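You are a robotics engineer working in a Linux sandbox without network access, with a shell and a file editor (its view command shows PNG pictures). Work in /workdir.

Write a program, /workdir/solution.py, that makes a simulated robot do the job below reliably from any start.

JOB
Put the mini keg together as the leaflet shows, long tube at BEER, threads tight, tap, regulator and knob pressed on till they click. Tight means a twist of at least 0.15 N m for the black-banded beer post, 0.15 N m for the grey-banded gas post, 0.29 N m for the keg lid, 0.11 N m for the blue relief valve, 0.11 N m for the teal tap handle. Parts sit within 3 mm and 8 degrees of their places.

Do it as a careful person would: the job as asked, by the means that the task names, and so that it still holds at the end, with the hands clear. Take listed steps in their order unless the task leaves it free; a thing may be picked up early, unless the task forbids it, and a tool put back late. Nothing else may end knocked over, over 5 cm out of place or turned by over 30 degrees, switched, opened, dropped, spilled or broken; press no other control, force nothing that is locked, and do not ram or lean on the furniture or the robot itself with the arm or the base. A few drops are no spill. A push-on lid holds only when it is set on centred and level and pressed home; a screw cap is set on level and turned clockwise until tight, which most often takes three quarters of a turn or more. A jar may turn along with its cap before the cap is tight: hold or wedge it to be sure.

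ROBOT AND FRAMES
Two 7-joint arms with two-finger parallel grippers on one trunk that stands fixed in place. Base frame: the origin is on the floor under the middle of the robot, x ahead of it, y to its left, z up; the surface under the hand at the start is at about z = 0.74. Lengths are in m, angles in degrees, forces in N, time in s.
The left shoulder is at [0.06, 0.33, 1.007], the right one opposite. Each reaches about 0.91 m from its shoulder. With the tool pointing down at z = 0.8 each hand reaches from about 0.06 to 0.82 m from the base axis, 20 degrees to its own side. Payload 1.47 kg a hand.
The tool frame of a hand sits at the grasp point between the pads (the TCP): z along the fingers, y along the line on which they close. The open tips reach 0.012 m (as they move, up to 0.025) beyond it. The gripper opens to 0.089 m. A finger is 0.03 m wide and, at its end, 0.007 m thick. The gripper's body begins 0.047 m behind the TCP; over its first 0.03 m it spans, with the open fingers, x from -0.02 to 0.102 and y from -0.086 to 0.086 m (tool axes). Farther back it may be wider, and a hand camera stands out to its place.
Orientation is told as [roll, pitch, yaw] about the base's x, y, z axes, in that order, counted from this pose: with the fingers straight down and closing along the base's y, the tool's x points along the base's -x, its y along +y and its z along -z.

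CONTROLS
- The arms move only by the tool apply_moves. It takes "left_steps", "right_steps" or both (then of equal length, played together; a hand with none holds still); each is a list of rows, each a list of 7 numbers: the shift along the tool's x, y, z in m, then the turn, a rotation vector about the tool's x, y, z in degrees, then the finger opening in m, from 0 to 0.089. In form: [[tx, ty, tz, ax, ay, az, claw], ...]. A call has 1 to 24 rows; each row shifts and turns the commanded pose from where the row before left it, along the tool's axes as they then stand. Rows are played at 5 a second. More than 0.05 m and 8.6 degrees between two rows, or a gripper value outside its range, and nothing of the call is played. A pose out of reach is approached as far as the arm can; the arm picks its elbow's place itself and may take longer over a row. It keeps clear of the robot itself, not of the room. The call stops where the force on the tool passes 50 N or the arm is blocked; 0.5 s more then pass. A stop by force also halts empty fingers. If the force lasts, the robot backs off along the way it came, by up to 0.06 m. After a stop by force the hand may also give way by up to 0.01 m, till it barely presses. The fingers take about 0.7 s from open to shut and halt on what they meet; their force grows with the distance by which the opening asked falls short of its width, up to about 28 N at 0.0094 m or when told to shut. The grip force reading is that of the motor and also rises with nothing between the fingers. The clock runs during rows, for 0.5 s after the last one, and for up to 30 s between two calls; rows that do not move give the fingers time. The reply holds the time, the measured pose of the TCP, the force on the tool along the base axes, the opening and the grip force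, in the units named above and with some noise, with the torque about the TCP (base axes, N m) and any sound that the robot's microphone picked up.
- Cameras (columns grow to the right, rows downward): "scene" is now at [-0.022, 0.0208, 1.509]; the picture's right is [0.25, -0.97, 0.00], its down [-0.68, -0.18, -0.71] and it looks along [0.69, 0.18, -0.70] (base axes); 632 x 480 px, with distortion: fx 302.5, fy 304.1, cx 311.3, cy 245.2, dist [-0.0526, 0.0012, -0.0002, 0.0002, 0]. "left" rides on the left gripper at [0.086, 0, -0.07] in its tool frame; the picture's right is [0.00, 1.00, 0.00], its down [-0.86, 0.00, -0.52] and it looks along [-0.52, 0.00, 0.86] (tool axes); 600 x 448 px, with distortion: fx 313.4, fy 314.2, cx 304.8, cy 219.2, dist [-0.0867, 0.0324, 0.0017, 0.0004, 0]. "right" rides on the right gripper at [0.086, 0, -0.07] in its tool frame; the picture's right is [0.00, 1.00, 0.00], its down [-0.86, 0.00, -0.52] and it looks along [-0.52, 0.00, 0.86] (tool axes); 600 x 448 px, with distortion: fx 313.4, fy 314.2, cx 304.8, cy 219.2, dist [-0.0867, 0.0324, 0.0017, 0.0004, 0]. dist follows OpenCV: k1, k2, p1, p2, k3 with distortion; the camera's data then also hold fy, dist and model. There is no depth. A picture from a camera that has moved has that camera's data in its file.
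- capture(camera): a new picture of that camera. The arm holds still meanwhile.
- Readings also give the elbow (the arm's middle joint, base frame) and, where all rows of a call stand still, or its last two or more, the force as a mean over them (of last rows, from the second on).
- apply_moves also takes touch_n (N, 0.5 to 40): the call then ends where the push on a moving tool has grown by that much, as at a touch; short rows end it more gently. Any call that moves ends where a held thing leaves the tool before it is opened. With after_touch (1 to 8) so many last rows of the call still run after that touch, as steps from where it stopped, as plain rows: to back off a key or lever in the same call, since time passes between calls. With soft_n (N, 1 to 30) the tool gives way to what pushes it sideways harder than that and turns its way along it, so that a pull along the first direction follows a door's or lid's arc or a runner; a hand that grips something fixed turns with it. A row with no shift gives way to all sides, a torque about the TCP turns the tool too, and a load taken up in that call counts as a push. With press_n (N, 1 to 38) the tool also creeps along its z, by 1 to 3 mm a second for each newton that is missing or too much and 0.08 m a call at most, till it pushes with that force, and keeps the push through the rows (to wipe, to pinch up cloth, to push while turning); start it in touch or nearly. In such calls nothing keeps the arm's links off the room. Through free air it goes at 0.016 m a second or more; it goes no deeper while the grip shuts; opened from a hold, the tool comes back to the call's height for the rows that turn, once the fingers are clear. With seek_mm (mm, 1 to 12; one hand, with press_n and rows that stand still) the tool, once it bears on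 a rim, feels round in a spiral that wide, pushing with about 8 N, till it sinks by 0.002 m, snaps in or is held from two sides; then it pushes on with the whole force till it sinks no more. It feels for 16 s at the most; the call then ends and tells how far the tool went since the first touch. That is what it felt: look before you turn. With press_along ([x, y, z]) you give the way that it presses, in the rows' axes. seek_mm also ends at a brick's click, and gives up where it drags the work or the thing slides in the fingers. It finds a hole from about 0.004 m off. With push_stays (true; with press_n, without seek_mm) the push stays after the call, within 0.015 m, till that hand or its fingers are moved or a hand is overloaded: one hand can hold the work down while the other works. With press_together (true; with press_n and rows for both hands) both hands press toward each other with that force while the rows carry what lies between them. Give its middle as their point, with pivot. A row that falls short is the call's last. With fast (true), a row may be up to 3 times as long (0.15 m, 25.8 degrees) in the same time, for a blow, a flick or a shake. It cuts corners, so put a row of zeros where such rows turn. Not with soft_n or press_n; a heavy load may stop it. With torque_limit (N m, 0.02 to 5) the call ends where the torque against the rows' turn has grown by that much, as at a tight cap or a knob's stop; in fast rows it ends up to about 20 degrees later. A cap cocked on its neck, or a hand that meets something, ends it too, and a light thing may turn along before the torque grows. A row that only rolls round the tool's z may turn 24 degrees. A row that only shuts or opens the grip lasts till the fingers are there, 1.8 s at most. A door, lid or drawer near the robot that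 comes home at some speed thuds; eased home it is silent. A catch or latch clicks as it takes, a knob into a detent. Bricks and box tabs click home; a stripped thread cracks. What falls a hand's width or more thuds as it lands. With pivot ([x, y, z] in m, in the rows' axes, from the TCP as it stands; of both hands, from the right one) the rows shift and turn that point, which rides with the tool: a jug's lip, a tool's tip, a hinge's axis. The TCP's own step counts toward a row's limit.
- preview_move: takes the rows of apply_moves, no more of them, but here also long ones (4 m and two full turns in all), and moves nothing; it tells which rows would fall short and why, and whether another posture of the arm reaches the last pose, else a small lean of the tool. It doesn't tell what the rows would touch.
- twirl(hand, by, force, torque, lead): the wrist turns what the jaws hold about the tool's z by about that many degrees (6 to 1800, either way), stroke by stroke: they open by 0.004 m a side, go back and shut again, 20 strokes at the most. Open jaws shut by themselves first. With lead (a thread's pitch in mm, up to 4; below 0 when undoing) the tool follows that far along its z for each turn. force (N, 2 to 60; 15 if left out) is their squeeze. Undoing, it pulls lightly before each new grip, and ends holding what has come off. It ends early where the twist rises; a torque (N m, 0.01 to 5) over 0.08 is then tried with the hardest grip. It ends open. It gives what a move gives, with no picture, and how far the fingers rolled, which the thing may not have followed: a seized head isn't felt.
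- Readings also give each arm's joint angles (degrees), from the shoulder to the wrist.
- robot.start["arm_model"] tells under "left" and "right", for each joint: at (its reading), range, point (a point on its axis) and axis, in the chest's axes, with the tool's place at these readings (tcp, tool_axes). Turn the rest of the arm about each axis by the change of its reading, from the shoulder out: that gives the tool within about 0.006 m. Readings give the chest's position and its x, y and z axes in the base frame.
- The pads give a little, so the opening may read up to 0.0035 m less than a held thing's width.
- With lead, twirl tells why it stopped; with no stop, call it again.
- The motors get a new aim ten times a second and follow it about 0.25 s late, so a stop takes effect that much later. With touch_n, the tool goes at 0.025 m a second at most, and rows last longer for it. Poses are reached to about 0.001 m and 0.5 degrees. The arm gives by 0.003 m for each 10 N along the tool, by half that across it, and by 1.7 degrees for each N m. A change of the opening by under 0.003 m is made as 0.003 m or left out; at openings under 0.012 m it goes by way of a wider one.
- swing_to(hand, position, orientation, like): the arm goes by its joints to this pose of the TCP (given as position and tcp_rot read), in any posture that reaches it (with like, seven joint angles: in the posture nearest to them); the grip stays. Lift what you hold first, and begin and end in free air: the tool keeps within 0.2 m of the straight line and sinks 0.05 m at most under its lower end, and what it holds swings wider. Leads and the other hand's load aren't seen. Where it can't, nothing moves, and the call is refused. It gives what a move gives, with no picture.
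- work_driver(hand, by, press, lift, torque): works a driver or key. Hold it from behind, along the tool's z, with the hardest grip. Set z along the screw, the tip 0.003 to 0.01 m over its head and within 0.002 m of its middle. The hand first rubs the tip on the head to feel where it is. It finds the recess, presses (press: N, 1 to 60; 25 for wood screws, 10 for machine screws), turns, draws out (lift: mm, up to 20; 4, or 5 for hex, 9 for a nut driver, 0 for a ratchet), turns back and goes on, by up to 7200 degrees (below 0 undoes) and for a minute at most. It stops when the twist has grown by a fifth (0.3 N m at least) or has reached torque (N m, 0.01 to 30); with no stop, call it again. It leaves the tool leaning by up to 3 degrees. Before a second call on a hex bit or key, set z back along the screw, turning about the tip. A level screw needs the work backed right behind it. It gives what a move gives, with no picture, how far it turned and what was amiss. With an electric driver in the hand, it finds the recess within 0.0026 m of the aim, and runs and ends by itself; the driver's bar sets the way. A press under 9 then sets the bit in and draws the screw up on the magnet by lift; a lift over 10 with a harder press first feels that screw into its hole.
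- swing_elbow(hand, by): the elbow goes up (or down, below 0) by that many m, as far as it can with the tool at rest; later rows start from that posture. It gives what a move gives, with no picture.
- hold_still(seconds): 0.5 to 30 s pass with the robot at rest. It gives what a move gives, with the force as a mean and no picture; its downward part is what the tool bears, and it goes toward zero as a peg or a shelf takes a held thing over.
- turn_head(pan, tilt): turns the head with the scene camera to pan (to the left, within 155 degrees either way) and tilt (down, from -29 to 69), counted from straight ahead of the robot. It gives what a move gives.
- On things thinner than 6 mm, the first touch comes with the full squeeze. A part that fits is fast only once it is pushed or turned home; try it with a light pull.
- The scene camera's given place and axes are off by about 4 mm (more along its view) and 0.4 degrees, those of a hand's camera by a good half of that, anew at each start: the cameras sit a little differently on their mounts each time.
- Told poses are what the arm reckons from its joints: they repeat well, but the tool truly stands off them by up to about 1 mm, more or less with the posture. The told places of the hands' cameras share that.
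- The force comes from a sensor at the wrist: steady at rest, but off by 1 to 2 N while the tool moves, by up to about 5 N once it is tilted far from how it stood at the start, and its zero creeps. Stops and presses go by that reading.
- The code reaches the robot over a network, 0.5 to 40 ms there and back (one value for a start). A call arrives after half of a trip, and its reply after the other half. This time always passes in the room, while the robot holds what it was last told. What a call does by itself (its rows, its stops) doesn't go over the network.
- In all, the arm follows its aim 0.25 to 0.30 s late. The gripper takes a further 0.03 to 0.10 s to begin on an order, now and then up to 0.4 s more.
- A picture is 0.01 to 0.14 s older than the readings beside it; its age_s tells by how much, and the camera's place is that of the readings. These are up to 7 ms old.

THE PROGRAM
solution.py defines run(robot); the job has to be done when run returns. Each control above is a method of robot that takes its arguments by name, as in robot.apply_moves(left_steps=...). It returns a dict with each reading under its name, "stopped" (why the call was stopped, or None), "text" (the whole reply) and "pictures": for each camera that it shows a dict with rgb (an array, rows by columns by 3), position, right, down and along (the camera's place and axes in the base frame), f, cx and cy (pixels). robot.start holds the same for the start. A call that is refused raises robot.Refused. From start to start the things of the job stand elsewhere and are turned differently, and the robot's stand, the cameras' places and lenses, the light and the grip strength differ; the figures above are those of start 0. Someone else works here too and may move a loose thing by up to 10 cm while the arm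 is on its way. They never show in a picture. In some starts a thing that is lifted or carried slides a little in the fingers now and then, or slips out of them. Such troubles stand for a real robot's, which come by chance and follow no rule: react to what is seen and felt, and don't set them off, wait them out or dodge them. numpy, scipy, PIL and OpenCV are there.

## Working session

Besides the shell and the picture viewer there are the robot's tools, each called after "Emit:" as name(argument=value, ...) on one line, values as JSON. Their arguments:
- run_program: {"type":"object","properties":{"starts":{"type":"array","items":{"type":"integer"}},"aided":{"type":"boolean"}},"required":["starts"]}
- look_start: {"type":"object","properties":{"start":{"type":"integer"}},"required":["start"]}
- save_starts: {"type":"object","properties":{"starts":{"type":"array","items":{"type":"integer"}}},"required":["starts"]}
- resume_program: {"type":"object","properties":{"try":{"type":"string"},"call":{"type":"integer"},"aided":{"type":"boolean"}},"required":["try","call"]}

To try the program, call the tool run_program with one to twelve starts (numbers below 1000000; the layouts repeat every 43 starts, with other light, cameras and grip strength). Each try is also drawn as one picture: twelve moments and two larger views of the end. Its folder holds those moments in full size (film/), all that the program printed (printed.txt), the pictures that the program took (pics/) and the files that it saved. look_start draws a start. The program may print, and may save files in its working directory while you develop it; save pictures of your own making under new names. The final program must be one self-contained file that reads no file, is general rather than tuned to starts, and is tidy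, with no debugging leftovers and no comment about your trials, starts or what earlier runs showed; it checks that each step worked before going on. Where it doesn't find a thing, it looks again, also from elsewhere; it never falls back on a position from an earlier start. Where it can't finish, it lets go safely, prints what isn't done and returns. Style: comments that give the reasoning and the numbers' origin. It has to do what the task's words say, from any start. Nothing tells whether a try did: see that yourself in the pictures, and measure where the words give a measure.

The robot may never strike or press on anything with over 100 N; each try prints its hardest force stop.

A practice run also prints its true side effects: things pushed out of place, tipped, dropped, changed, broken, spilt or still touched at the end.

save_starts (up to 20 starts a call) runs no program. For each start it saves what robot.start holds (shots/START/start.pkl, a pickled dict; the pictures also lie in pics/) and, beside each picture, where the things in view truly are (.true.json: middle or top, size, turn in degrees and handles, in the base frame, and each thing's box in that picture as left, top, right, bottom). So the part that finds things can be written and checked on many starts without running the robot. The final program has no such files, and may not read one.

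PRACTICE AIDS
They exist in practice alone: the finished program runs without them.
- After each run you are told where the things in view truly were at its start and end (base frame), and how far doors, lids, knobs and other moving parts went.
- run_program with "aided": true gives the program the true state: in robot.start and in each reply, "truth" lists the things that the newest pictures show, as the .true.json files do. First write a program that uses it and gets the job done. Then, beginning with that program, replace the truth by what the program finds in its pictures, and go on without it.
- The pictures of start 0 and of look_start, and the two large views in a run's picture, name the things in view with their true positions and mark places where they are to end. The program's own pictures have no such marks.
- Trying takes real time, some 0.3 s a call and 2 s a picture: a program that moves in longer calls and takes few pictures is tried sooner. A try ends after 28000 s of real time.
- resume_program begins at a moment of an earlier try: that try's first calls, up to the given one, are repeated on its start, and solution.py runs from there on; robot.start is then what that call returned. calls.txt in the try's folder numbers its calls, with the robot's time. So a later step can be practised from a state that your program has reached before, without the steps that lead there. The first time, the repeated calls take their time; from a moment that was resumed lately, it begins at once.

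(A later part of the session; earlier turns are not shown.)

```bash
cd /workdir; cat src/e_arm.py src/f_plan.py
```

```text
# ---------------------------------------------------------------------------------------------- the arms

class Arm:
    """One arm with its camera."""

    def __init__(self, robot, side):
        self.robot, self.side, self.sign = robot, side, 1 if side == "left" else -1
        self.shoulder = np.array([0.06, 0.33 * self.sign, 1.007])
        self.home = np.array([0.34, 0.58 * self.sign, 1.1, 30.0 * self.sign, 0])  # out of the way
        self.reply = robot.start
        self.aim = self.position, self.axes  # the commanded pose, which the rows build on
        self.claw = min(self.gap, 0.089)
        self.mount = np.zeros(6)
        self.held = None  # the part in the fingers, in the tool frame
        self.parked = False
        self.clicked = False

    def reading(self, name):
        return np.array(self.reply[f"{self.side}_{name}"], float)

    @property
    def gap(self):
        return float(self.reading("finger_gap"))

    @property
    def position(self):
        return self.reading("position")

    @property
    def axes(self):
        return Rotation.from_euler("xyz", self.reading("tcp_rot"), degrees=True).as_matrix() * [-1, 1, -1]

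    @property
    def pose(self):
        """The commanded pose. Its heading is not wrapped: it counts the turns of the last joint."""
        position, axes = self.aim
        rough = self.azimuth(position) + self.sign * self.reading("joint angles")[6]
        heading = rough + wrap(bearing(axes[:, 1]) + 90 - rough)
        return np.array([*position, heading, np.degrees(np.arctan2(axes[2, 0], -axes[2, 2]))])

    @property
    def load(self):
        """The held part in the base frame."""
        return self.held.moved(self.axes, self.position)

    def azimuth(self, points):
        return bearing(points[..., :3] - self.shoulder)

    def stretch(self, poses):
        """How far shoulder and wrist are apart. The wrist lies 0.247 behind the TCP and 0.076 beside the tool's axis."""
        fingers = axes_of(poses)[..., 2]
        span = poses[..., :3] - 0.247 * fingers - self.shoulder
        along = (span * fingers).sum(-1)
        return np.hypot(np.linalg.norm(span - along[..., None] * fingers, axis=-1) - 0.076, along)

    def wrist(self, poses):
        """The bend of the wrist and the turn of the last joint with the elbow up. Upper arm and forearm are
        0.298 and 0.351 long, and the forearm's axis dips by 12.7 degrees more than its line."""
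        axes = axes_of(poses)
        fingers, forearm = axes[..., 2], poses[..., :3] - self.shoulder
        for _ in range(4):
            outward = unit(forearm - fingers * (forearm * fingers).sum(-1, keepdims=True))
            span = poses[..., :3] - 0.247 * fingers - 0.076 * outward - self.shoulder
            length = np.linalg.norm(span, axis=-1)
            corner = np.arccos(np.clip((length ** 2 + 0.351 ** 2 - 0.298 ** 2) / (2 * 0.351 * length), -1, 1))
            forearm = tool_axes(bearing(span), 90 - 12.7 + np.degrees(np.arcsin(span[..., 2] / length) - corner))[..., 2]
        bend = np.degrees(np.arccos(np.clip((forearm * fingers).sum(-1), -1, 1)))
        return bend, np.degrees(np.arctan2((forearm * axes[..., 1]).sum(-1), (forearm * axes[..., 0]).sum(-1)))

    def supple(self, poses):
        """Whether the wrist gets to each pose with some room: the last joint has 175 degrees either way, and
        a wrist that comes out straight may bend on to the wrong side."""
        bend, turn = self.wrist(poses)
        return (bend > 14) & (abs(turn) < WRIST)

    def within_reach(self, poses):
        """Draws poses that lie too far out toward the shoulder."""
        poses = poses.copy()
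        for _ in range(8):
            excess = np.maximum(self.stretch(poses) - REACH, 0)
            poses[..., :3] -= level(self.azimuth(poses)) * excess[..., None]
        return poses

    def points(self, poses, gap, extra=()):
        """The hand, further points of the tool frame, and the underside of the forearm at each pose."""
        axes = axes_of(poses)
        hand = poses[:, None, :3] + np.vstack([hand_points(round(gap, 3)), *extra]) @ axes.transpose(0, 2, 1)
        fingers = axes[:, :, 2]
        back = self.shoulder - poses[:, :3] + 0.247 * fingers
        wrist = self.shoulder - back + 0.076 * unit(back - fingers * (back * fingers).sum(1, keepdims=True))
        # The forearm is 45 mm in radius; the elbow lies at least 60 mm over the middle of the line to the shoulder.
        spine = wrist[:, None] + (self.shoulder + 0.12 * UP - wrist)[:, None] * np.linspace(0, 0.5, 8)[:, None]
        across = unit(np.cross(back, UP))[:, None]
        return np.hstack([hand] + [spine + 0.045 * (across * np.sin(a) - UP * np.cos(a)) for a in (-1.4, -0.7, 0, 0.7, 1.4)])

    def call(self, control, aim=None, free=False, **arguments):
        """The aim is reckoned from the rows, since under load the arm stands off it; a stop puts it where the
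        tool is. In free air the arm rests within 0.5 mm of it, and it is drawn a third of the way to the reading."""
        try:
            self.reply = getattr(self.robot, control)(**arguments)
        except self.robot.Refused as refusal:
            raise Mishap(f"{control} was refused: {refusal}")
        self.aim, stopped = (self.position, self.axes), self.reply["stopped"]
        self.clicked |= any(sound in self.reply["text"].partition("heard:")[2] for sound in ("snap", "click"))
        if aim and not stopped:
            shift, turn = self.position - aim[0], Rotation.from_matrix(aim[1].T @ self.axes).as_rotvec()
            if not free:
                self.aim = aim
            elif np.linalg.norm(shift) < 0.002 and np.linalg.norm(turn) < 0.025:
                self.aim = aim[0] + shift / 3, aim[1] @ Rotation.from_rotvec(turn / 3).as_matrix()
        if self.held and "left the tool" in (stopped or ""):
            kind, self.held = self.held.kind, None
            raise Mishap(f"the {kind} slipped out")
        return stopped

    def play(self, poses, claws=None, **options):
        """Goes through the poses; returns why it was stopped, or None."""
        return self.send([(pose[:3], axes_of(pose)) for pose in poses], claws, **options)

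    def send(self, frames, claws=None, **options):
        self.parked = False
        claws = np.broadcast_to(self.claw if claws is None else claws, len(frames)).clip(0, 0.089)
        for first in range(0, len(frames), 24):
            rows, (position, axes) = [], self.aim
            for (there, turned), self.claw in zip(frames[first:first + 24], claws[first:]):
                turn = Rotation.from_matrix(axes.T @ turned).as_rotvec(degrees=True)
                rows.append(np.round([*axes.T @ (there - position), *turn, self.claw], 6).tolist())
                position, axes = there, turned
            stopped = self.call("apply_moves", (position, axes), **{f"{self.side}_steps": rows}, **options)
            if stopped:
                return stopped
        return None

    def stay(self, rows=2, claw=None, **options):
        """Rows that stand still: to work the fingers, to press, or to read a mean force."""
        return self.send([self.aim] * rows, claw, **options)

    def line(self, goal, stride=0.03, turn=7.0, settle=0, **options):
        """Moves straight to the pose."""
        return self.play(between(self.pose, goal, stride, turn) + [goal] * settle, **options)

    def lower(self, depth, force, stride=0.002):
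        """Goes straight down until it touches something with that force; tells whether it did."""
        return self.line(shifted(self.pose, -depth * UP), stride, touch_n=force) is not None

    def press(self, force, **options):
        """Presses straight down and lets up again."""
        self.stay(1 if options else 8, press_n=force, press_along=(self.axes.T @ -UP).tolist(), **options)
        # The arm gives by 0.3 mm a newton along the tool and by half that across it, so the aim lies beyond the reading.
        load = self.axes.T @ self.reading("contact_force")
        self.aim = self.position - self.axes @ (load * [0.15, 0.15, 0.3]) * MM, self.axes
        self.send([(self.position, self.axes)] * 2)
        if self.reading("contact_force")[2] > 6:
            self.line(shifted(self.pose, self.reading("contact_force")[2] * 0.3 * MM * UP), settle=1)

    def pull(self):
        """Tells by a light pull whether the part in the fingers is fast; if it is not, it ends lifted by 10 mm."""
        down, height = self.pose, self.position[2]
        fast = self.line(shifted(down, 0.01 * UP), 1.25 * MM, touch_n=5) is not None and self.position[2] < height + 0.004
        if fast:
            self.line(np.append(at_height(down, min(height, self.position[2])), down[3:]))
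        return fast

    def twist(self, point):
        """The torque on the hand about the upright through that point, against a clockwise turn."""
        return (self.reading("wrist_torque") + np.cross(self.position - point, self.reading("contact_force")))[2]

    def raise_elbow(self):
        """The elbow wanders as the arm works, which uses up the wrist's range; this takes it back up."""
        if abs(self.reading("joint angles")[2]) > 40:
            self.call("swing_elbow", hand=self.side, by=0.3)

    def untwist(self):
        """Where the arm has slipped into another posture, it goes up and swings back to the plain one, off to its side."""
        joints = self.reading("joint angles")
        if joints[5] < 0 or abs(joints[2]) > 100:
            self.line(self.within_reach(shifted(self.pose, (1.17 - self.position[2]) * UP)), free=True)
            rotation = Rotation.from_matrix(axes_of(self.home) * [-1, 1, -1]).as_euler("xyz", degrees=True)
            self.call("swing_to", hand=self.side, position=[*self.home[:2], 1.17], orientation=rotation.tolist(),
                      like=[-42, -10, 0, 90, 0, 100, 0])

    def look(self):
        """A picture from the hand, with the fingers left out of all matching."""
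        self.reply = {**self.reply, **self.robot.capture(camera=self.side)}
        view = View(self.reply["pictures"][self.side], self.mount, (self.position, self.axes))
        for box in finger_boxes(self.gap):
            view.hide(self.position + corners(box + np.array([[-MM], [MM]])) @ self.axes.T)
        return view

    def viewpoint(self, target, heading, tilt, height):
        """A pose with the camera at that height over the target, which then shows above the finger tips."""
        axes = tool_axes(heading, tilt)
        sight = axes @ unit(np.array([-0.34, 0, 1]))
        return self.within_reach(np.array([*target + sight * height / sight[2] - axes @ CAMERA, heading, tilt], float))


def between(start, goal, stride, turn):
    """Poses in even steps from just after the start to the goal."""
    change = goal - start
    count = int(np.ceil(max(np.linalg.norm(change[:3]) / stride, np.hypot(*change[3:]) / turn, 1)))
    return [start + change * share for share in np.arange(1, count + 1) / count]


def through(corners, stride, turn):
    """Poses along the corners, with a pause at each, so that it is not cut."""
    path = []
    for here, there in zip(corners, corners[1:]):
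        if abs(there - here).max() > 0.002:
            path += between(here, there, stride, turn) + [there]
    return np.array(path + corners[-1:])


# ---------------------------------------------------------------------------------------------- planning

LEEWAY = 0.04  # how far from where it stood the keg may be slid: 5 cm would be out of place
Move = namedtuple("Move", "cost arm hold piece pick goal place")


class Room:
    """What stands on the table, and the choice of grips and poses among it."""

    def __init__(self, arms):
        self.arms = arms
        self.keg, self.leaflet = Keg(), Leaflet()
        self.loose = []  # the parts that are not on the keg yet
        self.fixtures = []
        self.stand = []
        self.keg_home = None

    def fence(self):
        """Keeps the hands away from the neighbouring kits and their cards, half a metre to each side of the keg."""
        self.keg_home = self.keg.site(MIDDLE, TABLE)
        x, y = self.keg_home[:2]
        for side, card in ((-1, 0.54), (1, 0.6)):
            self.fixtures += [[x - 0.3, y + side * 0.68, x + 0.4, y + side * 0.68, 0.1, 0.95],
                              [x + 0.29, y + side * card, x + 0.29, y + side * 0.9, 0.09, 1.0]]

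    def note_stand(self):
        """The stand shows by what is in it: the long tube at one end, a poppet at the other."""
        feet = np.array([piece.foot for piece in self.loose if TABLE + 0.005 < piece.foot[2] and piece.upright])
        if len(feet) > 1 and not self.stand:
            spans = apart(feet[:, None], feet)
            a, b = feet[list(np.unravel_index(spans.argmax(), spans.shape))]
            if 0.08 < spans.max() < 0.16:
                reach = unit(at_height(b - a, 0)) * (0.152 - spans.max())
                self.stand = [[*(a - reach)[:2], *(b + reach)[:2], 0.034, STAND]]

    def clearance(self, points, without=None, keg=True):
        """For each set of points, the least distance to anything on the table but that part."""
        parts = [column for piece in self.loose if piece is not without for column in piece.columns()]
        columns = parts + (list(self.keg.columns()) if keg else []) + self.fixtures + self.stand
        return np.minimum(clearance(points, columns), self.leaflet.clearance(points))

    def costs(self, arm, poses, hold, rise, without=None):
        """How awkward each pose is for working on the held part there; infinite where it can't be done."""
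        stretch = np.maximum(arm.stretch(poses), arm.stretch(shifted(poses, rise * UP)))
        able = np.flatnonzero(arm.supple(poses) & (stretch <= REACH) & (TILTS[0] < poses[:, 4]) & (poses[:, 4] < TILTS[1]))
        costs = np.full(len(poses), np.inf)
        if len(able):
            sight = CAMERA + (hold.piece.middle - CAMERA) * np.linspace(0, 0.6, 6)[:, None]
            points = arm.points(poses[able], hold.opening, [sight])
            room = np.where(points[..., 2].min(1) > TABLE, self.clearance(points, without), 0)
            bend, turn = arm.wrist(poses[able])
            costs[able] = (np.where(room > 0.5 * MM, 3 * (1 - room.clip(0, 0.02) / 0.02) ** 2, np.inf)
                           + (turn / 170) ** 4 + (30 - bend).clip(0) / 10 + 15 * (stretch[able] - 0.6).clip(0)
                           + 15 * (0.33 - stretch[able]).clip(0))
        return costs

    def best_pose(self, arm, hold, goal, rise, without=None, prefer=None):
        """The cost of the hand's best pose for the held part being where the goal is, and that pose."""
        poses = hold.choices(goal)
        costs = self.costs(arm, poses, hold, rise, without)
        if prefer == "room to turn":  # a screw's first stroke follows at once, clockwise
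            free = np.isfinite(costs) & (wrap(poses[:, 3] - arm.azimuth(poses)) > 15 - WRIST)
            run = np.cumprod([np.roll(free, shift) for shift in range(24)], axis=0).sum(0)
            costs = costs + 2 * (1 - run / 24) ** 2
        elif prefer is not None:
            costs = costs + abs(wrap(poses[:, 3] - prefer)) / 300
        return costs.min(), poses[costs.argmin()]

    def handling(self, piece, grip, shift=np.zeros(3)):
        """The best arm, hold and pose to work on something where it is and after that shift, with a nearly upright hand."""
        options = []
        for arm in self.arms:
            for hold in (Hold(piece.kind, tilt, grip) for tilt in (0, 5, 10, 20)):
                poses = hold.choices(piece)
                costs = self.costs(arm, poses, hold, hold.rise) + 100 * (arm.stretch(shifted(poses, shift + hold.rise * UP)) - REACH).clip(0)
                options.append((costs.min() + hold.tilt / 4 + 0.5 * arm.parked, arm, hold, poses[costs.argmin()]))
        cost, *best = min(options, key=lambda option: option[0])
        if np.isinf(cost):
            raise Mishap(f"there is no room for a hand at the {piece.kind}")
        return best

    def holds(self, piece):
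        """The ways to take the part, the plainest first, each with its cost."""
        kind, nosed = piece.kind, piece.nose is not None
        if piece.lying:  # standing it up takes a quarter turn of the hand, so it starts from far to one side
            for tilt in (0, -30, 60, -35, 65, 30, -25, 55):
                for way in (1, -1):
                    yield 1 + abs(tilt) / 60, Hold(kind, tilt, LYING[kind][1:], way * 90 if nosed else None, way * piece.lean)
        elif not piece.upright:
            for tilt in (60, -30):
                yield 2, Hold(kind, tilt, (GRIPS[kind][0], 2), lean=180)
        else:
            for tilt in (0, 5, -5, 10, -10, 15, 20, -20, 25, 30, -30, 35, 40, 45, 50, 55):
                for turn in (0, 180) if nosed else (None,) if kind != "gasket" or abs(tilt) <= 10 else ():
                    yield abs(tilt) / 15, Hold(kind, tilt, None, turn)
            # With the spout or gauge in the way of the fingers, the pin on top can be taken from any side.
            for tilt in (0, 10, -10, 20, 30, 40, 50) if nosed else ():
                for turn in np.arange(0, 360, 15.0):
                    yield 3 + abs(tilt) / 15, Hold(kind, tilt, PINS[kind], turn)

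    def goal(self, step, hold):
        """The part as it rests on its place; one that falls into it, as far down as the fingers can go with it."""
        height = step.rest if step.fixing else max(step.rest, step.entry + 1.5 * MM - hold.lowest)
        nose = level(self.keg.place[2] + 180) if step.kind in NOSES else None
        return Piece(step.kind, self.keg.site(step.site, height), UP, nose)

    def grips(self, piece):
        """The holds and arms that get at the part where it is, each with the least that a move with it costs."""
        for cost, hold in self.holds(piece):
            for arm in self.arms:
                picking, _ = self.best_pose(arm, hold, piece, hold.rise, piece)
                if np.isfinite(picking):
                    yield cost + picking + 0.3 * arm.parked, arm, hold

    def move(self, piece, grips, target):
        """The best of these grips to take the part to a target, which is its step or a stop on the table; None if none does."""
        best = None
        for cost, arm, hold in grips:
            if best and cost >= best.cost:
                continue
            goal, rise, prefer = target, 0.04, None
            if isinstance(target, Step):
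                goal, prefer = self.goal(target, hold), "room to turn" if target.fixing == "screw" else None
                rise = target.entry + 0.015 - goal.foot[2]
            placing, place = self.best_pose(arm, hold, goal, rise, piece, prefer)
            if cost + placing < (best.cost if best else np.inf):
                best = Move(cost + placing, arm, hold, piece, None, goal, place)
        return best and best._replace(pick=self.best_pose(best.arm, best.hold, piece, best.hold.rise, piece, best.place[3])[1])

    def free_spots(self, piece):
        """Places on the table's near half, roomiest first, where a part can be put down."""
        spots = self.keg_home + mesh(np.arange(-0.17, 0.03, 0.02), around(0.3, 0.02), [0])
        room = self.clearance(spots[:, None] + 0.015 * UP, piece) - 0.1 * abs(spots[:, 1])
        room[apart(spots, piece.foot) < 0.05 * piece.upright] = -1
        found = []
        while len(found) < 5 and room.max() > piece.shape.radius:
            found.append(spots[room.argmax()])
            room[apart(spots, found[-1]) < 0.08] = -1
        return found

    def stops(self, piece, upright):
        """The part as it could be put down on its way: upright, or lying so that an arm gets at it from the side of its top."""
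        for spot in self.free_spots(piece):
            if upright:
                for heading in np.arange(0, 360, 45.0) if piece.kind in NOSES else [0]:
                    yield Piece.at(piece.kind, np.append(spot, heading), 0)
            else:
                lean = piece.lean if piece.lying else LYING[piece.kind][0]
                for arm in self.arms:
                    for aside in (-70, 70):
                        yield Piece.at(piece.kind, np.append(spot, arm.azimuth(spot) + aside + 180 * (lean < 0)), lean)

    def plan(self, piece, step):
        """The next move for a part: onto the keg, or else to a stop from where that is easier. None if there is none."""
        grips = sorted(self.grips(piece), key=lambda grip: grip[0])
        best = self.move(piece, grips, step) if piece.upright or piece.kind in TOPPLERS else None
        if best and best.cost < 9:
            return best
        for upright in (True,) if piece.upright else (False,) if piece.kind in TOPPLERS else (True, False):
            firsts = filter(None, (self.move(piece, grips, stop) for stop in self.stops(piece, upright)))
            for first in sorted(firsts, key=lambda move: move.cost)[:12]:
                stop = first.goal
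                second = self.move(stop, self.grips(stop), step if upright or piece.kind in TOPPLERS else Piece.at(stop.kind, stop.place, 0))
                total = first.cost + 3 + (second.cost if second else 20)
                if total < (best.cost if best else np.inf) and (second or not piece.upright):
                    best = first._replace(cost=total)
                    if second and second.cost < 5:
                        break
            if best:
                return best
        return None

    def room_for(self, piece):
        """The slide of the keg, within its leeway and over free table, after which a hand gets at the part best."""
        start, best, least = self.keg.place, None, np.inf
        outline = self.keg.site(MIDDLE, TABLE + 0.005) + 0.102 * level(np.arange(0, 360, 5.0))
        gap = min(self.clearance(outline[None], keg=False)[0], 0.004)
        for way in level(np.arange(0, 360, 30.0)):
            shift = at_height(self.keg_home + LEEWAY * way - start, 0)
            if self.clearance(outline + shift * np.linspace(0.2, 1, 5)[:, None, None], keg=False).min() >= gap:
                self.keg.place = start + shift
                cost = min((grip[0] for grip in self.grips(piece)), default=np.inf)
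                if cost < least:
                    best, least = shift, cost
        self.keg.place = start
        return best

    def clearing(self, piece):
        """The move that takes a neighbour out of a part's way, or None."""
        loose = self.loose
        for other in sorted(loose, key=lambda other: apart(other.middle, piece.middle))[1:4]:
            self.loose = [one for one in loose if one is not other]
            helps, self.loose = any(self.grips(piece)), loose
            if helps and other.place[2] < TABLE + 0.005:
                grips = list(self.grips(other))
                moves = [move for move in (self.move(other, grips, stop) for stop in self.stops(other, other.upright)) if move]
                if moves:
                    return min(moves, key=lambda move: move.cost)
        return None

    def swing(self, arm, hold, foot, through=None):
        """The widest range of headings, highest first, over which the hand can turn the part on its axis."""
        headings = arm.azimuth(foot) + around(160, 10)
        free = np.isfinite(self.costs(arm, hold.poses(foot, headings), hold, 0.01))
        edges = np.flatnonzero(np.diff([0, *free, 0])).reshape(-1, 2)
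        ranges = [(headings[end - 1], headings[first]) for first, end in edges]
        if through is not None:
            ranges = [(high, low) for high, low in ranges if low - 10 <= through <= high + 10] or [(through, through)]
        return max(ranges, key=lambda pair: pair[0] - pair[1], default=(0, 0))

    def turner(self, kind, foot, arm=None, hold=None):
        """The arm and the hold that turn a part on the keg in the fewest strokes, the present ones if they are nearly as good."""
        def cost(pair):
            high, low = self.swing(*pair, foot)
            return 360 / max(high - low - 40, 1) + abs(pair[1].tilt) / 4 + 0.6 * (pair[1] is not hold) + 0.6 * (pair[0] is not arm)
        fresh = [(other, Hold(kind, tilt)) for other in self.arms for tilt in (0, 5, 10, 15)]
        return min(fresh + ([(arm, hold)] if hold else []), key=cost)
```

```bash
cd /workdir; cat src/g_job.py
```

```text
# ---------------------------------------------------------------------------------------------- the work

# Where the camera looks, ahead of the keg and to the arm's side of it: first, and if a part is missing then.
SWEEPS = [((0.15, 0.13), (0.13, 0.34), (-0.01, 0.34), (-0.04, 0.1)), ((0.22, 0.02), (0.2, 0.25), (0.03, 0.46), (-0.13, 0.2))]
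# Offsets at which the long tube's tip tries its port, which takes it from about 1 mm off.
PECKS = np.vstack([np.zeros(3), 1.4 * MM * level(np.arange(0, 360, 60.0)), 2.7 * MM * level(np.arange(0, 360, 30.0))])


class Job:
    def __init__(self, robot):
        self.robot = robot
        self.arms = [Arm(robot, "right"), Arm(robot, "left")]
        self.room = Room(self.arms)
        self.keg = self.room.keg
        self.steps = list(STEPS)  # those still to do
        self.move = None  # the latest one in which a part was taken

    def run(self):
        self.first_look()
        while self.steps:
            self.do(self.steps[0])
            self.keg.add(self.steps.pop(0))
        for arm in self.arms:
            self.park(arm)

    def do(self, step):
        """Works at a step until it has felt right and the part is seen on its place."""
        seated, self.move = None, None
        for arm in self.arms:
            arm.clicked = False
        for _ in range(8):
            try:
                firm = self.finish(step, seated) if seated else self.mount(step)
            except Mishap as mishap:
                print(f"{step.kind}: {mishap}")
                self.let_go()
                firm = False
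            felt_twice, seated = firm and seated and step.kind != "gasket", self.inspect(step)
            if felt_twice or firm and seated and seated.foot[2] < step.home + 0.005:
                return
            if not seated:
                self.survey()
                if firm and step.kind in self.missing():  # it is nowhere else, so it is where it was felt
                    return
        raise Mishap("too many tries")

    # ------------------------------------------------------------------ getting about

    def fly(self, arm, goal):
        """Goes up, across at the lowest height that leaves 25 mm to everything, and down. Where
        the wrist would not follow on the straight way, the hand crosses nearly upright."""
        arm.raise_elbow()
        arm.untwist()
        start, goal = arm.pose, goal.copy()
        goal[3] = arm.azimuth(goal) + wrap(goal[3] - arm.azimuth(goal))
        load, most = [arm.held.points()] if arm.held else [], -1
        for height in max(start[2], goal[2]) + np.arange(0, 0.45, 0.015):
            corners = [shifted(pose, (height - pose[2]) * UP) for pose in (start, goal)]
            if not arm.supple(arm.within_reach(through(corners, 0.02, 4))).all():
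                corners[1:1] = [np.append(pose[:4], np.clip(pose[4], -8, 8)) for pose in corners]
            points = arm.points(arm.within_reach(through(corners, 0.02, 8)), max(arm.gap, arm.claw), load)
            room = min(self.room.clearance(points).min(), points[..., 2].min() - TABLE)
            if room > most:
                most, best = room, corners
            if room > 0.025 or height > 1.25:
                break
        path = arm.within_reach(through([start, *best, goal], *((0.04, 8.0) if arm.held else (0.07, 18.0))))
        if arm.play(path, fast=not arm.held, free=True):
            raise Mishap("the arm was stopped on its way")
        if np.linalg.norm(arm.position - path[-1, :3]) > 0.005 or abs(arm.pose - path[-1])[3:].max() > 3:
            arm.call("swing_elbow", hand=arm.side, by=0.3)
            arm.line(path[-1], settle=2, free=True)
            if np.linalg.norm(arm.position - path[-1, :3]) > 0.005:
                raise Mishap("the arm fell short")

    def park(self, arm):
        if not arm.parked:
            self.fly(arm, arm.home)
            arm.parked = True

    def travel(self, arm, goal):
        for other in self.arms:
            if other is not arm:
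                self.park(other)
        self.fly(arm, goal)

    def rise(self, arm, height):
        """Goes straight up, as far as the arm reaches."""
        goal = shifted(arm.pose, height * UP)
        while arm.stretch(goal) > REACH + 0.005 and goal[2] > arm.position[2] + 0.01:
            goal[2] -= 0.005
        arm.line(goal, stride=0.02, free=True)

    def let_go(self):
        """Puts a carried part back where it came from, and opens and lifts the hands."""
        for arm in self.arms:
            if arm.held:
                try:
                    self.put_down(self.move._replace(goal=self.move.piece, place=self.move.pick))
                except Mishap:
                    arm.held = None
            if not arm.parked:
                arm.stay(1, claw=max(arm.claw, arm.gap + 0.012))
                self.rise(arm, 0.04)

    # ------------------------------------------------------------------ looking round

    def find_keg(self):
        """Spots the keg and the leaflet with the head, well enough to steer clear of them."""
        for arm in self.arms:
            arm.claw = 0.0
            self.park(arm)
        self.robot.turn_head(pan=0, tilt=50)
        scene = View(self.robot.capture(camera="scene")["pictures"]["scene"])
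        if self.keg.spot(scene) < 0.3:
            raise Mishap("the keg was not seen")
        return scene

    def first_look(self):
        """Each hand looks at the keg from three sides, which also tells how its camera sits, and over its half of the table."""
        self.room.leaflet.fit([self.find_keg()], self.keg.place + [0.22, 0, 0], 0.08, 14)
        seen_at, views = self.keg.place.copy(), []
        for arm in self.arms:
            target, close = self.keg.site(MIDDLE, DECK + 0.012), []
            for turn, tilt, height in ((-100, 0, 0.2), (100, 0, 0.2), (0, 20, 0.17)):
                self.travel(arm, arm.viewpoint(target, arm.azimuth(target) + turn, tilt, height))
                close.append(arm.look())
            self.keg.place, _ = self.keg.fit(close, 0.018, 9)
            wide = self.sweep(arm, SWEEPS[0])
            arm.mount = self.keg.calibrate(close, finger_tip(wide))
            for view in wide:
                view.remount(arm.mount)
            views += close + wide
        # The head sees the leaflet off by as much as the keg.
        self.room.leaflet.fit(views, self.room.leaflet.place + (self.keg.place - seen_at) * [1, 1, 0], 0.008, 2)
        self.room.fence()
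        self.take_stock(views)

    def sweep(self, arm, targets):
        """Pictures of the arm's half of the table."""
        views, arm.claw = [], 0.0
        for ahead, aside in targets:
            self.travel(arm, arm.viewpoint(self.keg.site(MIDDLE, TABLE) + [ahead, aside * arm.sign, 0], 0.0, 22.0, 0.38))
            views.append(arm.look())
        return views

    def missing(self):
        wanted = [step.kind for step in self.steps]
        for piece in self.room.loose:
            wanted.remove(piece.kind)
        return wanted

    def survey(self):
        """Looks over the table anew, and from other places too if the part that is due is not seen."""
        views = []
        for targets in SWEEPS:
            for arm in sorted(self.arms, key=lambda arm: arm.parked):
                views += self.sweep(arm, targets)
            self.take_stock(views)
            if self.steps[0].kind not in self.missing():
                break

    def take_stock(self, views):
        wanted = [step.kind for step in self.steps]
        spots = self.keg.site(MIDDLE, TABLE) + mesh(around(0.26, 0.004), around(0.48, 0.004), [0])
        spots = spots[(apart(spots, self.keg.place) > 0.105) & (self.room.leaflet.clearance(spots[:, None]) > 0.005)]
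        found = []
        for kind in dict.fromkeys(wanted):
            for lift in (IN_STAND[kind] - TABLE, 0) if kind in IN_STAND else (0,):
                found += standing(views, self.keg, kind, spots + lift * UP, 4)
        self.room.loose = []
        for score, piece in sorted(found, key=lambda pair: -pair[0]):
            if score > 0.12 and piece.kind in wanted and all(apart(piece.foot, other.foot) > 0.015 for other in self.room.loose):
                wanted.remove(piece.kind)
                self.room.loose.append(piece)
        self.room.note_stand()

    def view_keg(self, arm, changed=None):
        """Looks down on the keg and finds its place anew; with the head first if it is not where it was."""
        for _ in range(2):
            height = 0.2 + (arm.held.shape.height if arm.held else 0)
            arm.claw = 0.0
            self.travel(arm, arm.viewpoint(self.keg.site(MIDDLE, DECK + 0.03), 0.0, 20.0, height))
            view = arm.look()
            if arm.held:
                view.hide(arm.load.points())
            if self.keg.follow(view, changed):
                return view
            self.find_keg()
        raise Mishap("the keg was not found again")

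    def inspect(self, step):
        """The part as it is seen on its place on the keg, or None."""
        view = self.view_keg(min(self.arms, key=lambda arm: arm.parked), step.site)
        if not self.move:
            return None
        feet = self.keg.site(step.site, step.home) + mesh(around(0.0015, 0.5 * MM), around(0.0015, 0.5 * MM), np.arange(0, 0.012, MM))
        shape = SHAPES[step.kind]
        if "tube" in step.kind:
            return Piece(step.kind, feet[0])
        fit, seen = view.match(shape, feet, UP, True)
        fit -= 10 * (feet[:, 2] - step.home) + 30 * apart(feet, self.keg.site(step.site, 0))
        self.seen = fit.max()
        return Piece(step.kind, feet[fit.argmax()]) if fit.max() > 0.2 else None

    # ------------------------------------------------------------------ taking and putting down

    def fetch(self, step):
        """Picks the part up, by way of the table if no one grip serves both ends."""
        for _ in range(8):
            pieces = [piece for piece in self.room.loose if piece.kind == step.kind]
            if not pieces:
                raise Mishap("it was not found")
            move = self.room.plan(pieces[0], step) or self.make_room(pieces[0])
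            if move and self.approach(move.arm, move.hold, move.pick, move.piece):
                self.take(move)
                if move.goal.foot[2] > TABLE + 0.031:
                    return move
                self.put_down(move)
        raise Mishap("it could not be fetched")

    def make_room(self, piece):
        """Slides the keg away from a part that no hand gets at, or else gives the move that takes a neighbour away."""
        shift = self.room.room_for(piece)
        if shift is None:
            move = self.room.clearing(piece)
            if not move:
                raise Mishap("no hand gets at it")
            return move
        width = 2 * (NECK if self.keg.tops[MIDDLE][0] is NECK else SHAPES["lid"]).radius
        arm, hold, pose = self.room.handling(Piece("lid", self.keg.site(MIDDLE, DECK)), (width / MM, 8), shift)
        arm.claw = hold.opening
        self.travel(arm, shifted(pose, hold.rise * UP))
        self.descend(arm, hold, pose)
        self.grasp(arm, width)
        # Dragged by its neck it would tip, so the hand takes its weight.
        arm.line(shifted(pose, 0.007 * UP), 0.002, settle=2)
        arm.line(shifted(arm.pose, shift), 0.004, settle=2)
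        arm.line(shifted(pose, shift), 0.002, settle=1)
        self.keg.place = self.keg.place + shift
        self.release(arm, hold)
        self.view_keg(arm)
        return None

    def approach(self, arm, hold, pose, piece):
        """Looks at the part from just over it and lowers the open fingers round it.
        Tells False instead if it stands elsewhere than planned for."""
        arm.claw = hold.opening
        self.travel(arm, shifted(pose, hold.rise * UP))
        found = self.confirm(arm.look(), piece)
        turned, moved = wrap(found.heading - piece.heading) * (piece.lying or piece.nose is not None), apart(found.middle, piece.middle)
        piece.foot, piece.axis, piece.nose = found.foot, found.axis, found.nose
        if moved > 0.005 or abs(turned) > 10:
            return False
        heading = arm.pose[3] + turned
        self.descend(arm, hold, hold.poses(piece.foot, np.array([heading]), hold.tilt - pose[4])[0])
        return True

    def confirm(self, view, piece):
        score, found = refit([view], self.keg, piece, 0.008)
        if score < 0.15:
            raise Mishap("it is no longer where it was")
        return found

    def descend(self, arm, hold, pose):
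        pose[3] = arm.pose[3] + wrap(pose[3] - arm.pose[3])
        above = shifted(pose, (hold.rise - 0.01) * UP)
        if arm.play(between(arm.pose, above, 0.005, 5) + between(above, pose, 0.005, 5) + [pose], touch_n=5, free=True):
            if arm.position[2] > pose[2] + 0.002:
                raise Mishap("the fingers met something on the way down")

    def grasp(self, arm, width, claw=0.0):
        arm.stay(1, claw=claw)
        if abs(arm.gap - width) > 0.005:
            raise Mishap(f"the fingers shut to {arm.gap / MM:.0f} mm")

    def take(self, move):
        arm, hold, self.move = move.arm, move.hold, move
        self.grasp(arm, hold.width)
        # The pads have drawn it to their middle; along them it is where it was seen.
        taken = move.piece.moved(arm.axes.T, -arm.axes.T @ arm.position)
        taken.foot[1], taken.axis = hold.piece.foot[1], unit(taken.axis * [1, 0, 1])
        arm.held = hold.piece = taken
        self.room.loose.remove(move.piece)
        self.rise(arm, 0.035)

    def put_down(self, move):
        arm = move.arm
        self.fly(arm, shifted(move.place, 0.03 * UP))
        arm.lower(0.034, 2.5)
        load = arm.load
        self.room.loose.insert(0, Piece.at(load.kind, np.array([*load.middle[:2], move.goal.place[2], load.heading]),
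                                           np.copysign(move.goal.lean, load.lean)))
        self.release(arm, move.hold)

    def release(self, arm, hold):
        arm.held = None
        arm.stay(1, claw=hold.opening - 0.004)
        self.rise(arm, hold.rise)

    # ------------------------------------------------------------------ onto the keg

    def mount(self, step):
        """Fetches the part, sets it on and makes it fast. Tells whether that felt right."""
        move = self.fetch(step)
        arm, hold = move.arm, move.hold
        self.seat(arm, hold, step, move.place[3])
        if step.fixing == "screw":
            return self.screw(step, arm.load.foot, arm, hold)
        if step.fixing == "snap":
            arm.press(26)
        self.release(arm, hold)
        return step.fixing != "snap" or arm.clicked

    def finish(self, step, piece):
        """Makes a part fast that is already on its place: turns it on, or presses it down with the
        finger tips, which also feel whether its top is where it belongs."""
        if step.fixing == "screw":
            return self.screw(step, piece.foot)
        arm, hold, pose = self.room.handling(piece, (0, piece.shape.height / MM + 3))
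        arm.claw = 0.0
        self.travel(arm, shifted(pose, 0.02 * UP))
        arm.lower(0.027 + piece.foot[2] - step.home, 3)
        arm.press(28 if step.fixing else 6)
        home = abs(arm.position[2] - pose[2] + 0.003 + piece.foot[2] - step.home) < 0.002
        self.rise(arm, 0.03)
        return home and (not step.fixing or any(arm.clicked for arm in self.arms))

    def hover(self, arm, hold, step, heading):
        """Holds the part off to the side of its place as the camera sees it, so that both show."""
        pose = hold.poses(self.keg.site(step.site, step.entry), np.array([heading]))[0]
        sight = unit(hold.piece.foot - CAMERA)
        aside = axes_of(pose) @ np.cross(sight, [0, 1, 0]) * (min(self.keg.tops[step.site][0].radius, 0.023) + max(hold.piece.shape.radius, 0.014))
        if step.kind == "long tube":  # its end has to show against bare steel: behind the port, away from the labels
            aside = 0.022 * level(heading + 90)
            aside *= np.sign(aside @ (self.keg.site(MIDDLE, 0) + 0.07 * level(self.keg.place[2]) - pose[:3]))
        self.fly(arm, shifted(pose, aside + (0.012 + max(0, -aside[2])) * UP))

    def sight(self, arm, hold, step):
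        """Measures the part in the hand and its place on the keg in one picture, so that the camera's errors cancel."""
        view = arm.look()
        arm.held = hold.piece = in_hand(view, hold)
        view.hide(arm.load.points())
        place, fit = self.keg.fit([view], 0.003, 0)
        if fit > 0.25:
            self.keg.place = place
        shape, z = self.keg.tops[step.site]
        foot, fit = locate(view, shape, self.keg.site(step.site, z), 0.0014)
        return (foot + self.keg.site(step.site, z)) / 2 if fit > 0.25 else self.keg.site(step.site, z)

    def seat(self, arm, hold, step, heading):
        """Sets the part on its place, and a threaded one into its thread. After a miss it looks at the
        keg anew, and from the third try on it aims round the place."""
        for attempt, miss in enumerate([np.zeros(3)] * 2 + list(2.5 * MM * level(np.array([0, 180, 90, 270.0]) + heading))):
            if attempt in (1, 4):
                self.view_keg(arm)
            self.hover(arm, hold, step, heading)
            target = self.sight(arm, hold, step) + miss
            if self.set_on(arm, hold, step, target, attempt > 0):
                if step.fixing != "screw" or self.catch_thread(arm, hold, step):
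                    return
            arm.stay(1, claw=0.0)
            if arm.line(shifted(arm.pose, max(step.entry + 0.008 - arm.load.foot[2], 0) * UP), 0.002, touch_n=7):
                arm.held = None
                raise Mishap("it is stuck on its place")
        raise Mishap("it would not go on")

    def set_on(self, arm, hold, step, target, wary):
        """Lowers the part until it touches, and tells by the depth whether it went in."""
        heading, goal = arm.pose[3], self.room.goal(step, hold)
        if step.kind in NOSES:
            heading += wrap(hold.heading(goal.nose) - heading)
        rest = goal.foot[2]
        over = hold.poses(at_height(target, step.entry + 0.006), np.array([heading]))[0]
        beside = shifted(over, max(0, arm.pose[2] - over[2]) * UP)
        arm.play(between(arm.pose, beside, 0.02, 7) + between(beside, over, 0.01, 7) + [over], free=True)
        if step.kind == "long tube":
            # Too long a lever to push or feel round with. Once its tip is in, it goes down along its own axis.
            for peck in PECKS:
                arm.play([shifted(arm.pose, (over[2] - 0.003 - arm.pose[2]) * UP)] + [shifted(over, peck - 0.003 * UP)] * 2, free=True)
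                if not arm.lower(0.009, 2.5, 1.3 * MM):
                    axis = arm.load.axis
                    arm.line(shifted(arm.pose, axis * (rest - arm.load.foot[2]) / axis[2]), 0.005, touch_n=8)
                    break
        else:
            # A push slides it in over the chamfers; from farther off it has to feel for the hole.
            arm.lower(step.entry + 0.006 - rest + (0.004 if step.fixing else 0.001), 7)
            if arm.load.foot[2] > rest + 0.003 or (wary and step.fixing == "screw"):
                arm.press(8, seek_mm=4)
        return arm.load.foot[2] < rest + 0.003

    # ------------------------------------------------------------------ threads

    def catch_thread(self, arm, hold, step):
        """Gives the part its first stroke, and tells whether the thread holds it."""
        foot = arm.load.foot
        _, low = self.room.swing(arm, hold, foot, arm.pose[3])
        arm.stay(1, claw=arm.gap - 0.005)
        self.stroke(arm, hold, step, foot, low)
        return arm.pull()

    def regrip(self, step, foot, arm, hold):
        """Changes to the hand and the grip that turn the part best: upright, only the last joint has to move."""
        better, grip = self.room.turner(step.kind, foot, arm, hold)
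        if grip is not hold:
            piece, (heading, _) = Piece(step.kind, foot), self.room.swing(better, grip, foot)
            if hold:
                heading -= (heading - arm.pose[3]) % 60 * ("post" in step.kind)  # onto flats of the hexagon
                self.release(arm, hold)
            if not any(self.approach(better, grip, grip.poses(piece.foot, np.array([heading]))[0], piece) for _ in range(2)):
                raise Mishap("it was not found again on the keg")
            foot[:] = piece.foot
            self.grasp(better, grip.width, grip.width - 0.005)
        return better, grip

    def screw(self, step, foot, arm=None, hold=None):
        """Turns the part clockwise stroke by stroke, fast and with a light grip until the twist rises, and then tight."""
        if arm:
            arm.held = None
        arm, hold = self.regrip(step, foot, arm, hold)
        high, low = self.room.swing(arm, hold, foot, arm.pose[3])
        turned, width = 0.0, arm.gap
        while turned < 2400:
            if arm.pose[3] < low + 40:
                back = high - arm.pose[3]
                back -= back % 60 * ("post" in step.kind)
                if back < 30:
                    raise Mishap("there is no room to turn it")
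                arm.stay(1, claw=width + 0.01)
                headings = arm.pose[3] + np.linspace(0, back, 1 + int(np.ceil(back / 20)))
                arm.play(hold.poses(foot, np.append(headings[1:], [headings[-1]] * 2)), fast=True, free=True)
            self.grasp(arm, width, width - 0.004)
            start = arm.pose[3]
            if self.stroke(arm, hold, step, foot, low) and arm.pose[3] > low + 15 and self.tighten(arm, hold, step, foot, low, width):
                self.release(arm, hold)
                return True
            turned += max(start - arm.pose[3], 30)
        raise Mishap("it does not get tight")

    def stroke(self, arm, hold, step, foot, low):
        """Turns down to that heading, following the thread. Tells whether the twist stopped it:
        0.07 N m is more than a free thread takes and less than the light grip passes on."""
        start, stride = arm.pose[3], 23.5 if abs(hold.tilt) < 2 else 12
        headings = np.linspace(start, low, 1 + max(1, int(np.ceil((start - low) / stride))))[1:]
        feet = foot - np.outer(np.minimum((start - headings) / 360 * step.pitch, max(0, foot[2] - step.home)), UP)
        stopped = arm.play(hold.poses(feet, headings), torque_limit=0.07, fast=True)
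        foot[2] -= min((start - arm.pose[3]) / 360 * step.pitch, max(0, foot[2] - step.home))
        return stopped is not None

    def tighten(self, arm, hold, step, foot, low, width):
        """Turns on with the hardest grip, a few degrees at a time and with the twist read at rest. Tells whether
        it reached 1.3 times what is asked, or, where the pads or the keg slip before that, at least 1.1 times."""
        arm.stay(1, claw=width + 0.008)
        slack, twists = arm.twist(foot), [0.0]
        self.grasp(arm, width)
        while arm.pose[3] > low and max(twists) < 1.3 * step.twist:
            if len(twists) > 7 and max(twists[-7:]) < max(twists[:-7]) + 0.01:
                return max(twists) > 1.1 * step.twist
            turned = arm.pose - [0, 0, 0, 3 if twists[-1] < 0.7 * step.twist else 1, 0]
            arm.play(hold.poses(foot, turned[3:4]))
            twists.append(arm.twist(foot) - slack)
        return max(twists) >= 1.3 * step.twist


def run(robot):
    job = Job(robot)
    try:
        job.run()
    except Mishap as mishap:
        job.let_go()
        print(f"Not finished ({mishap}); left to do:", ", ".join(step.kind for step in job.steps))
```

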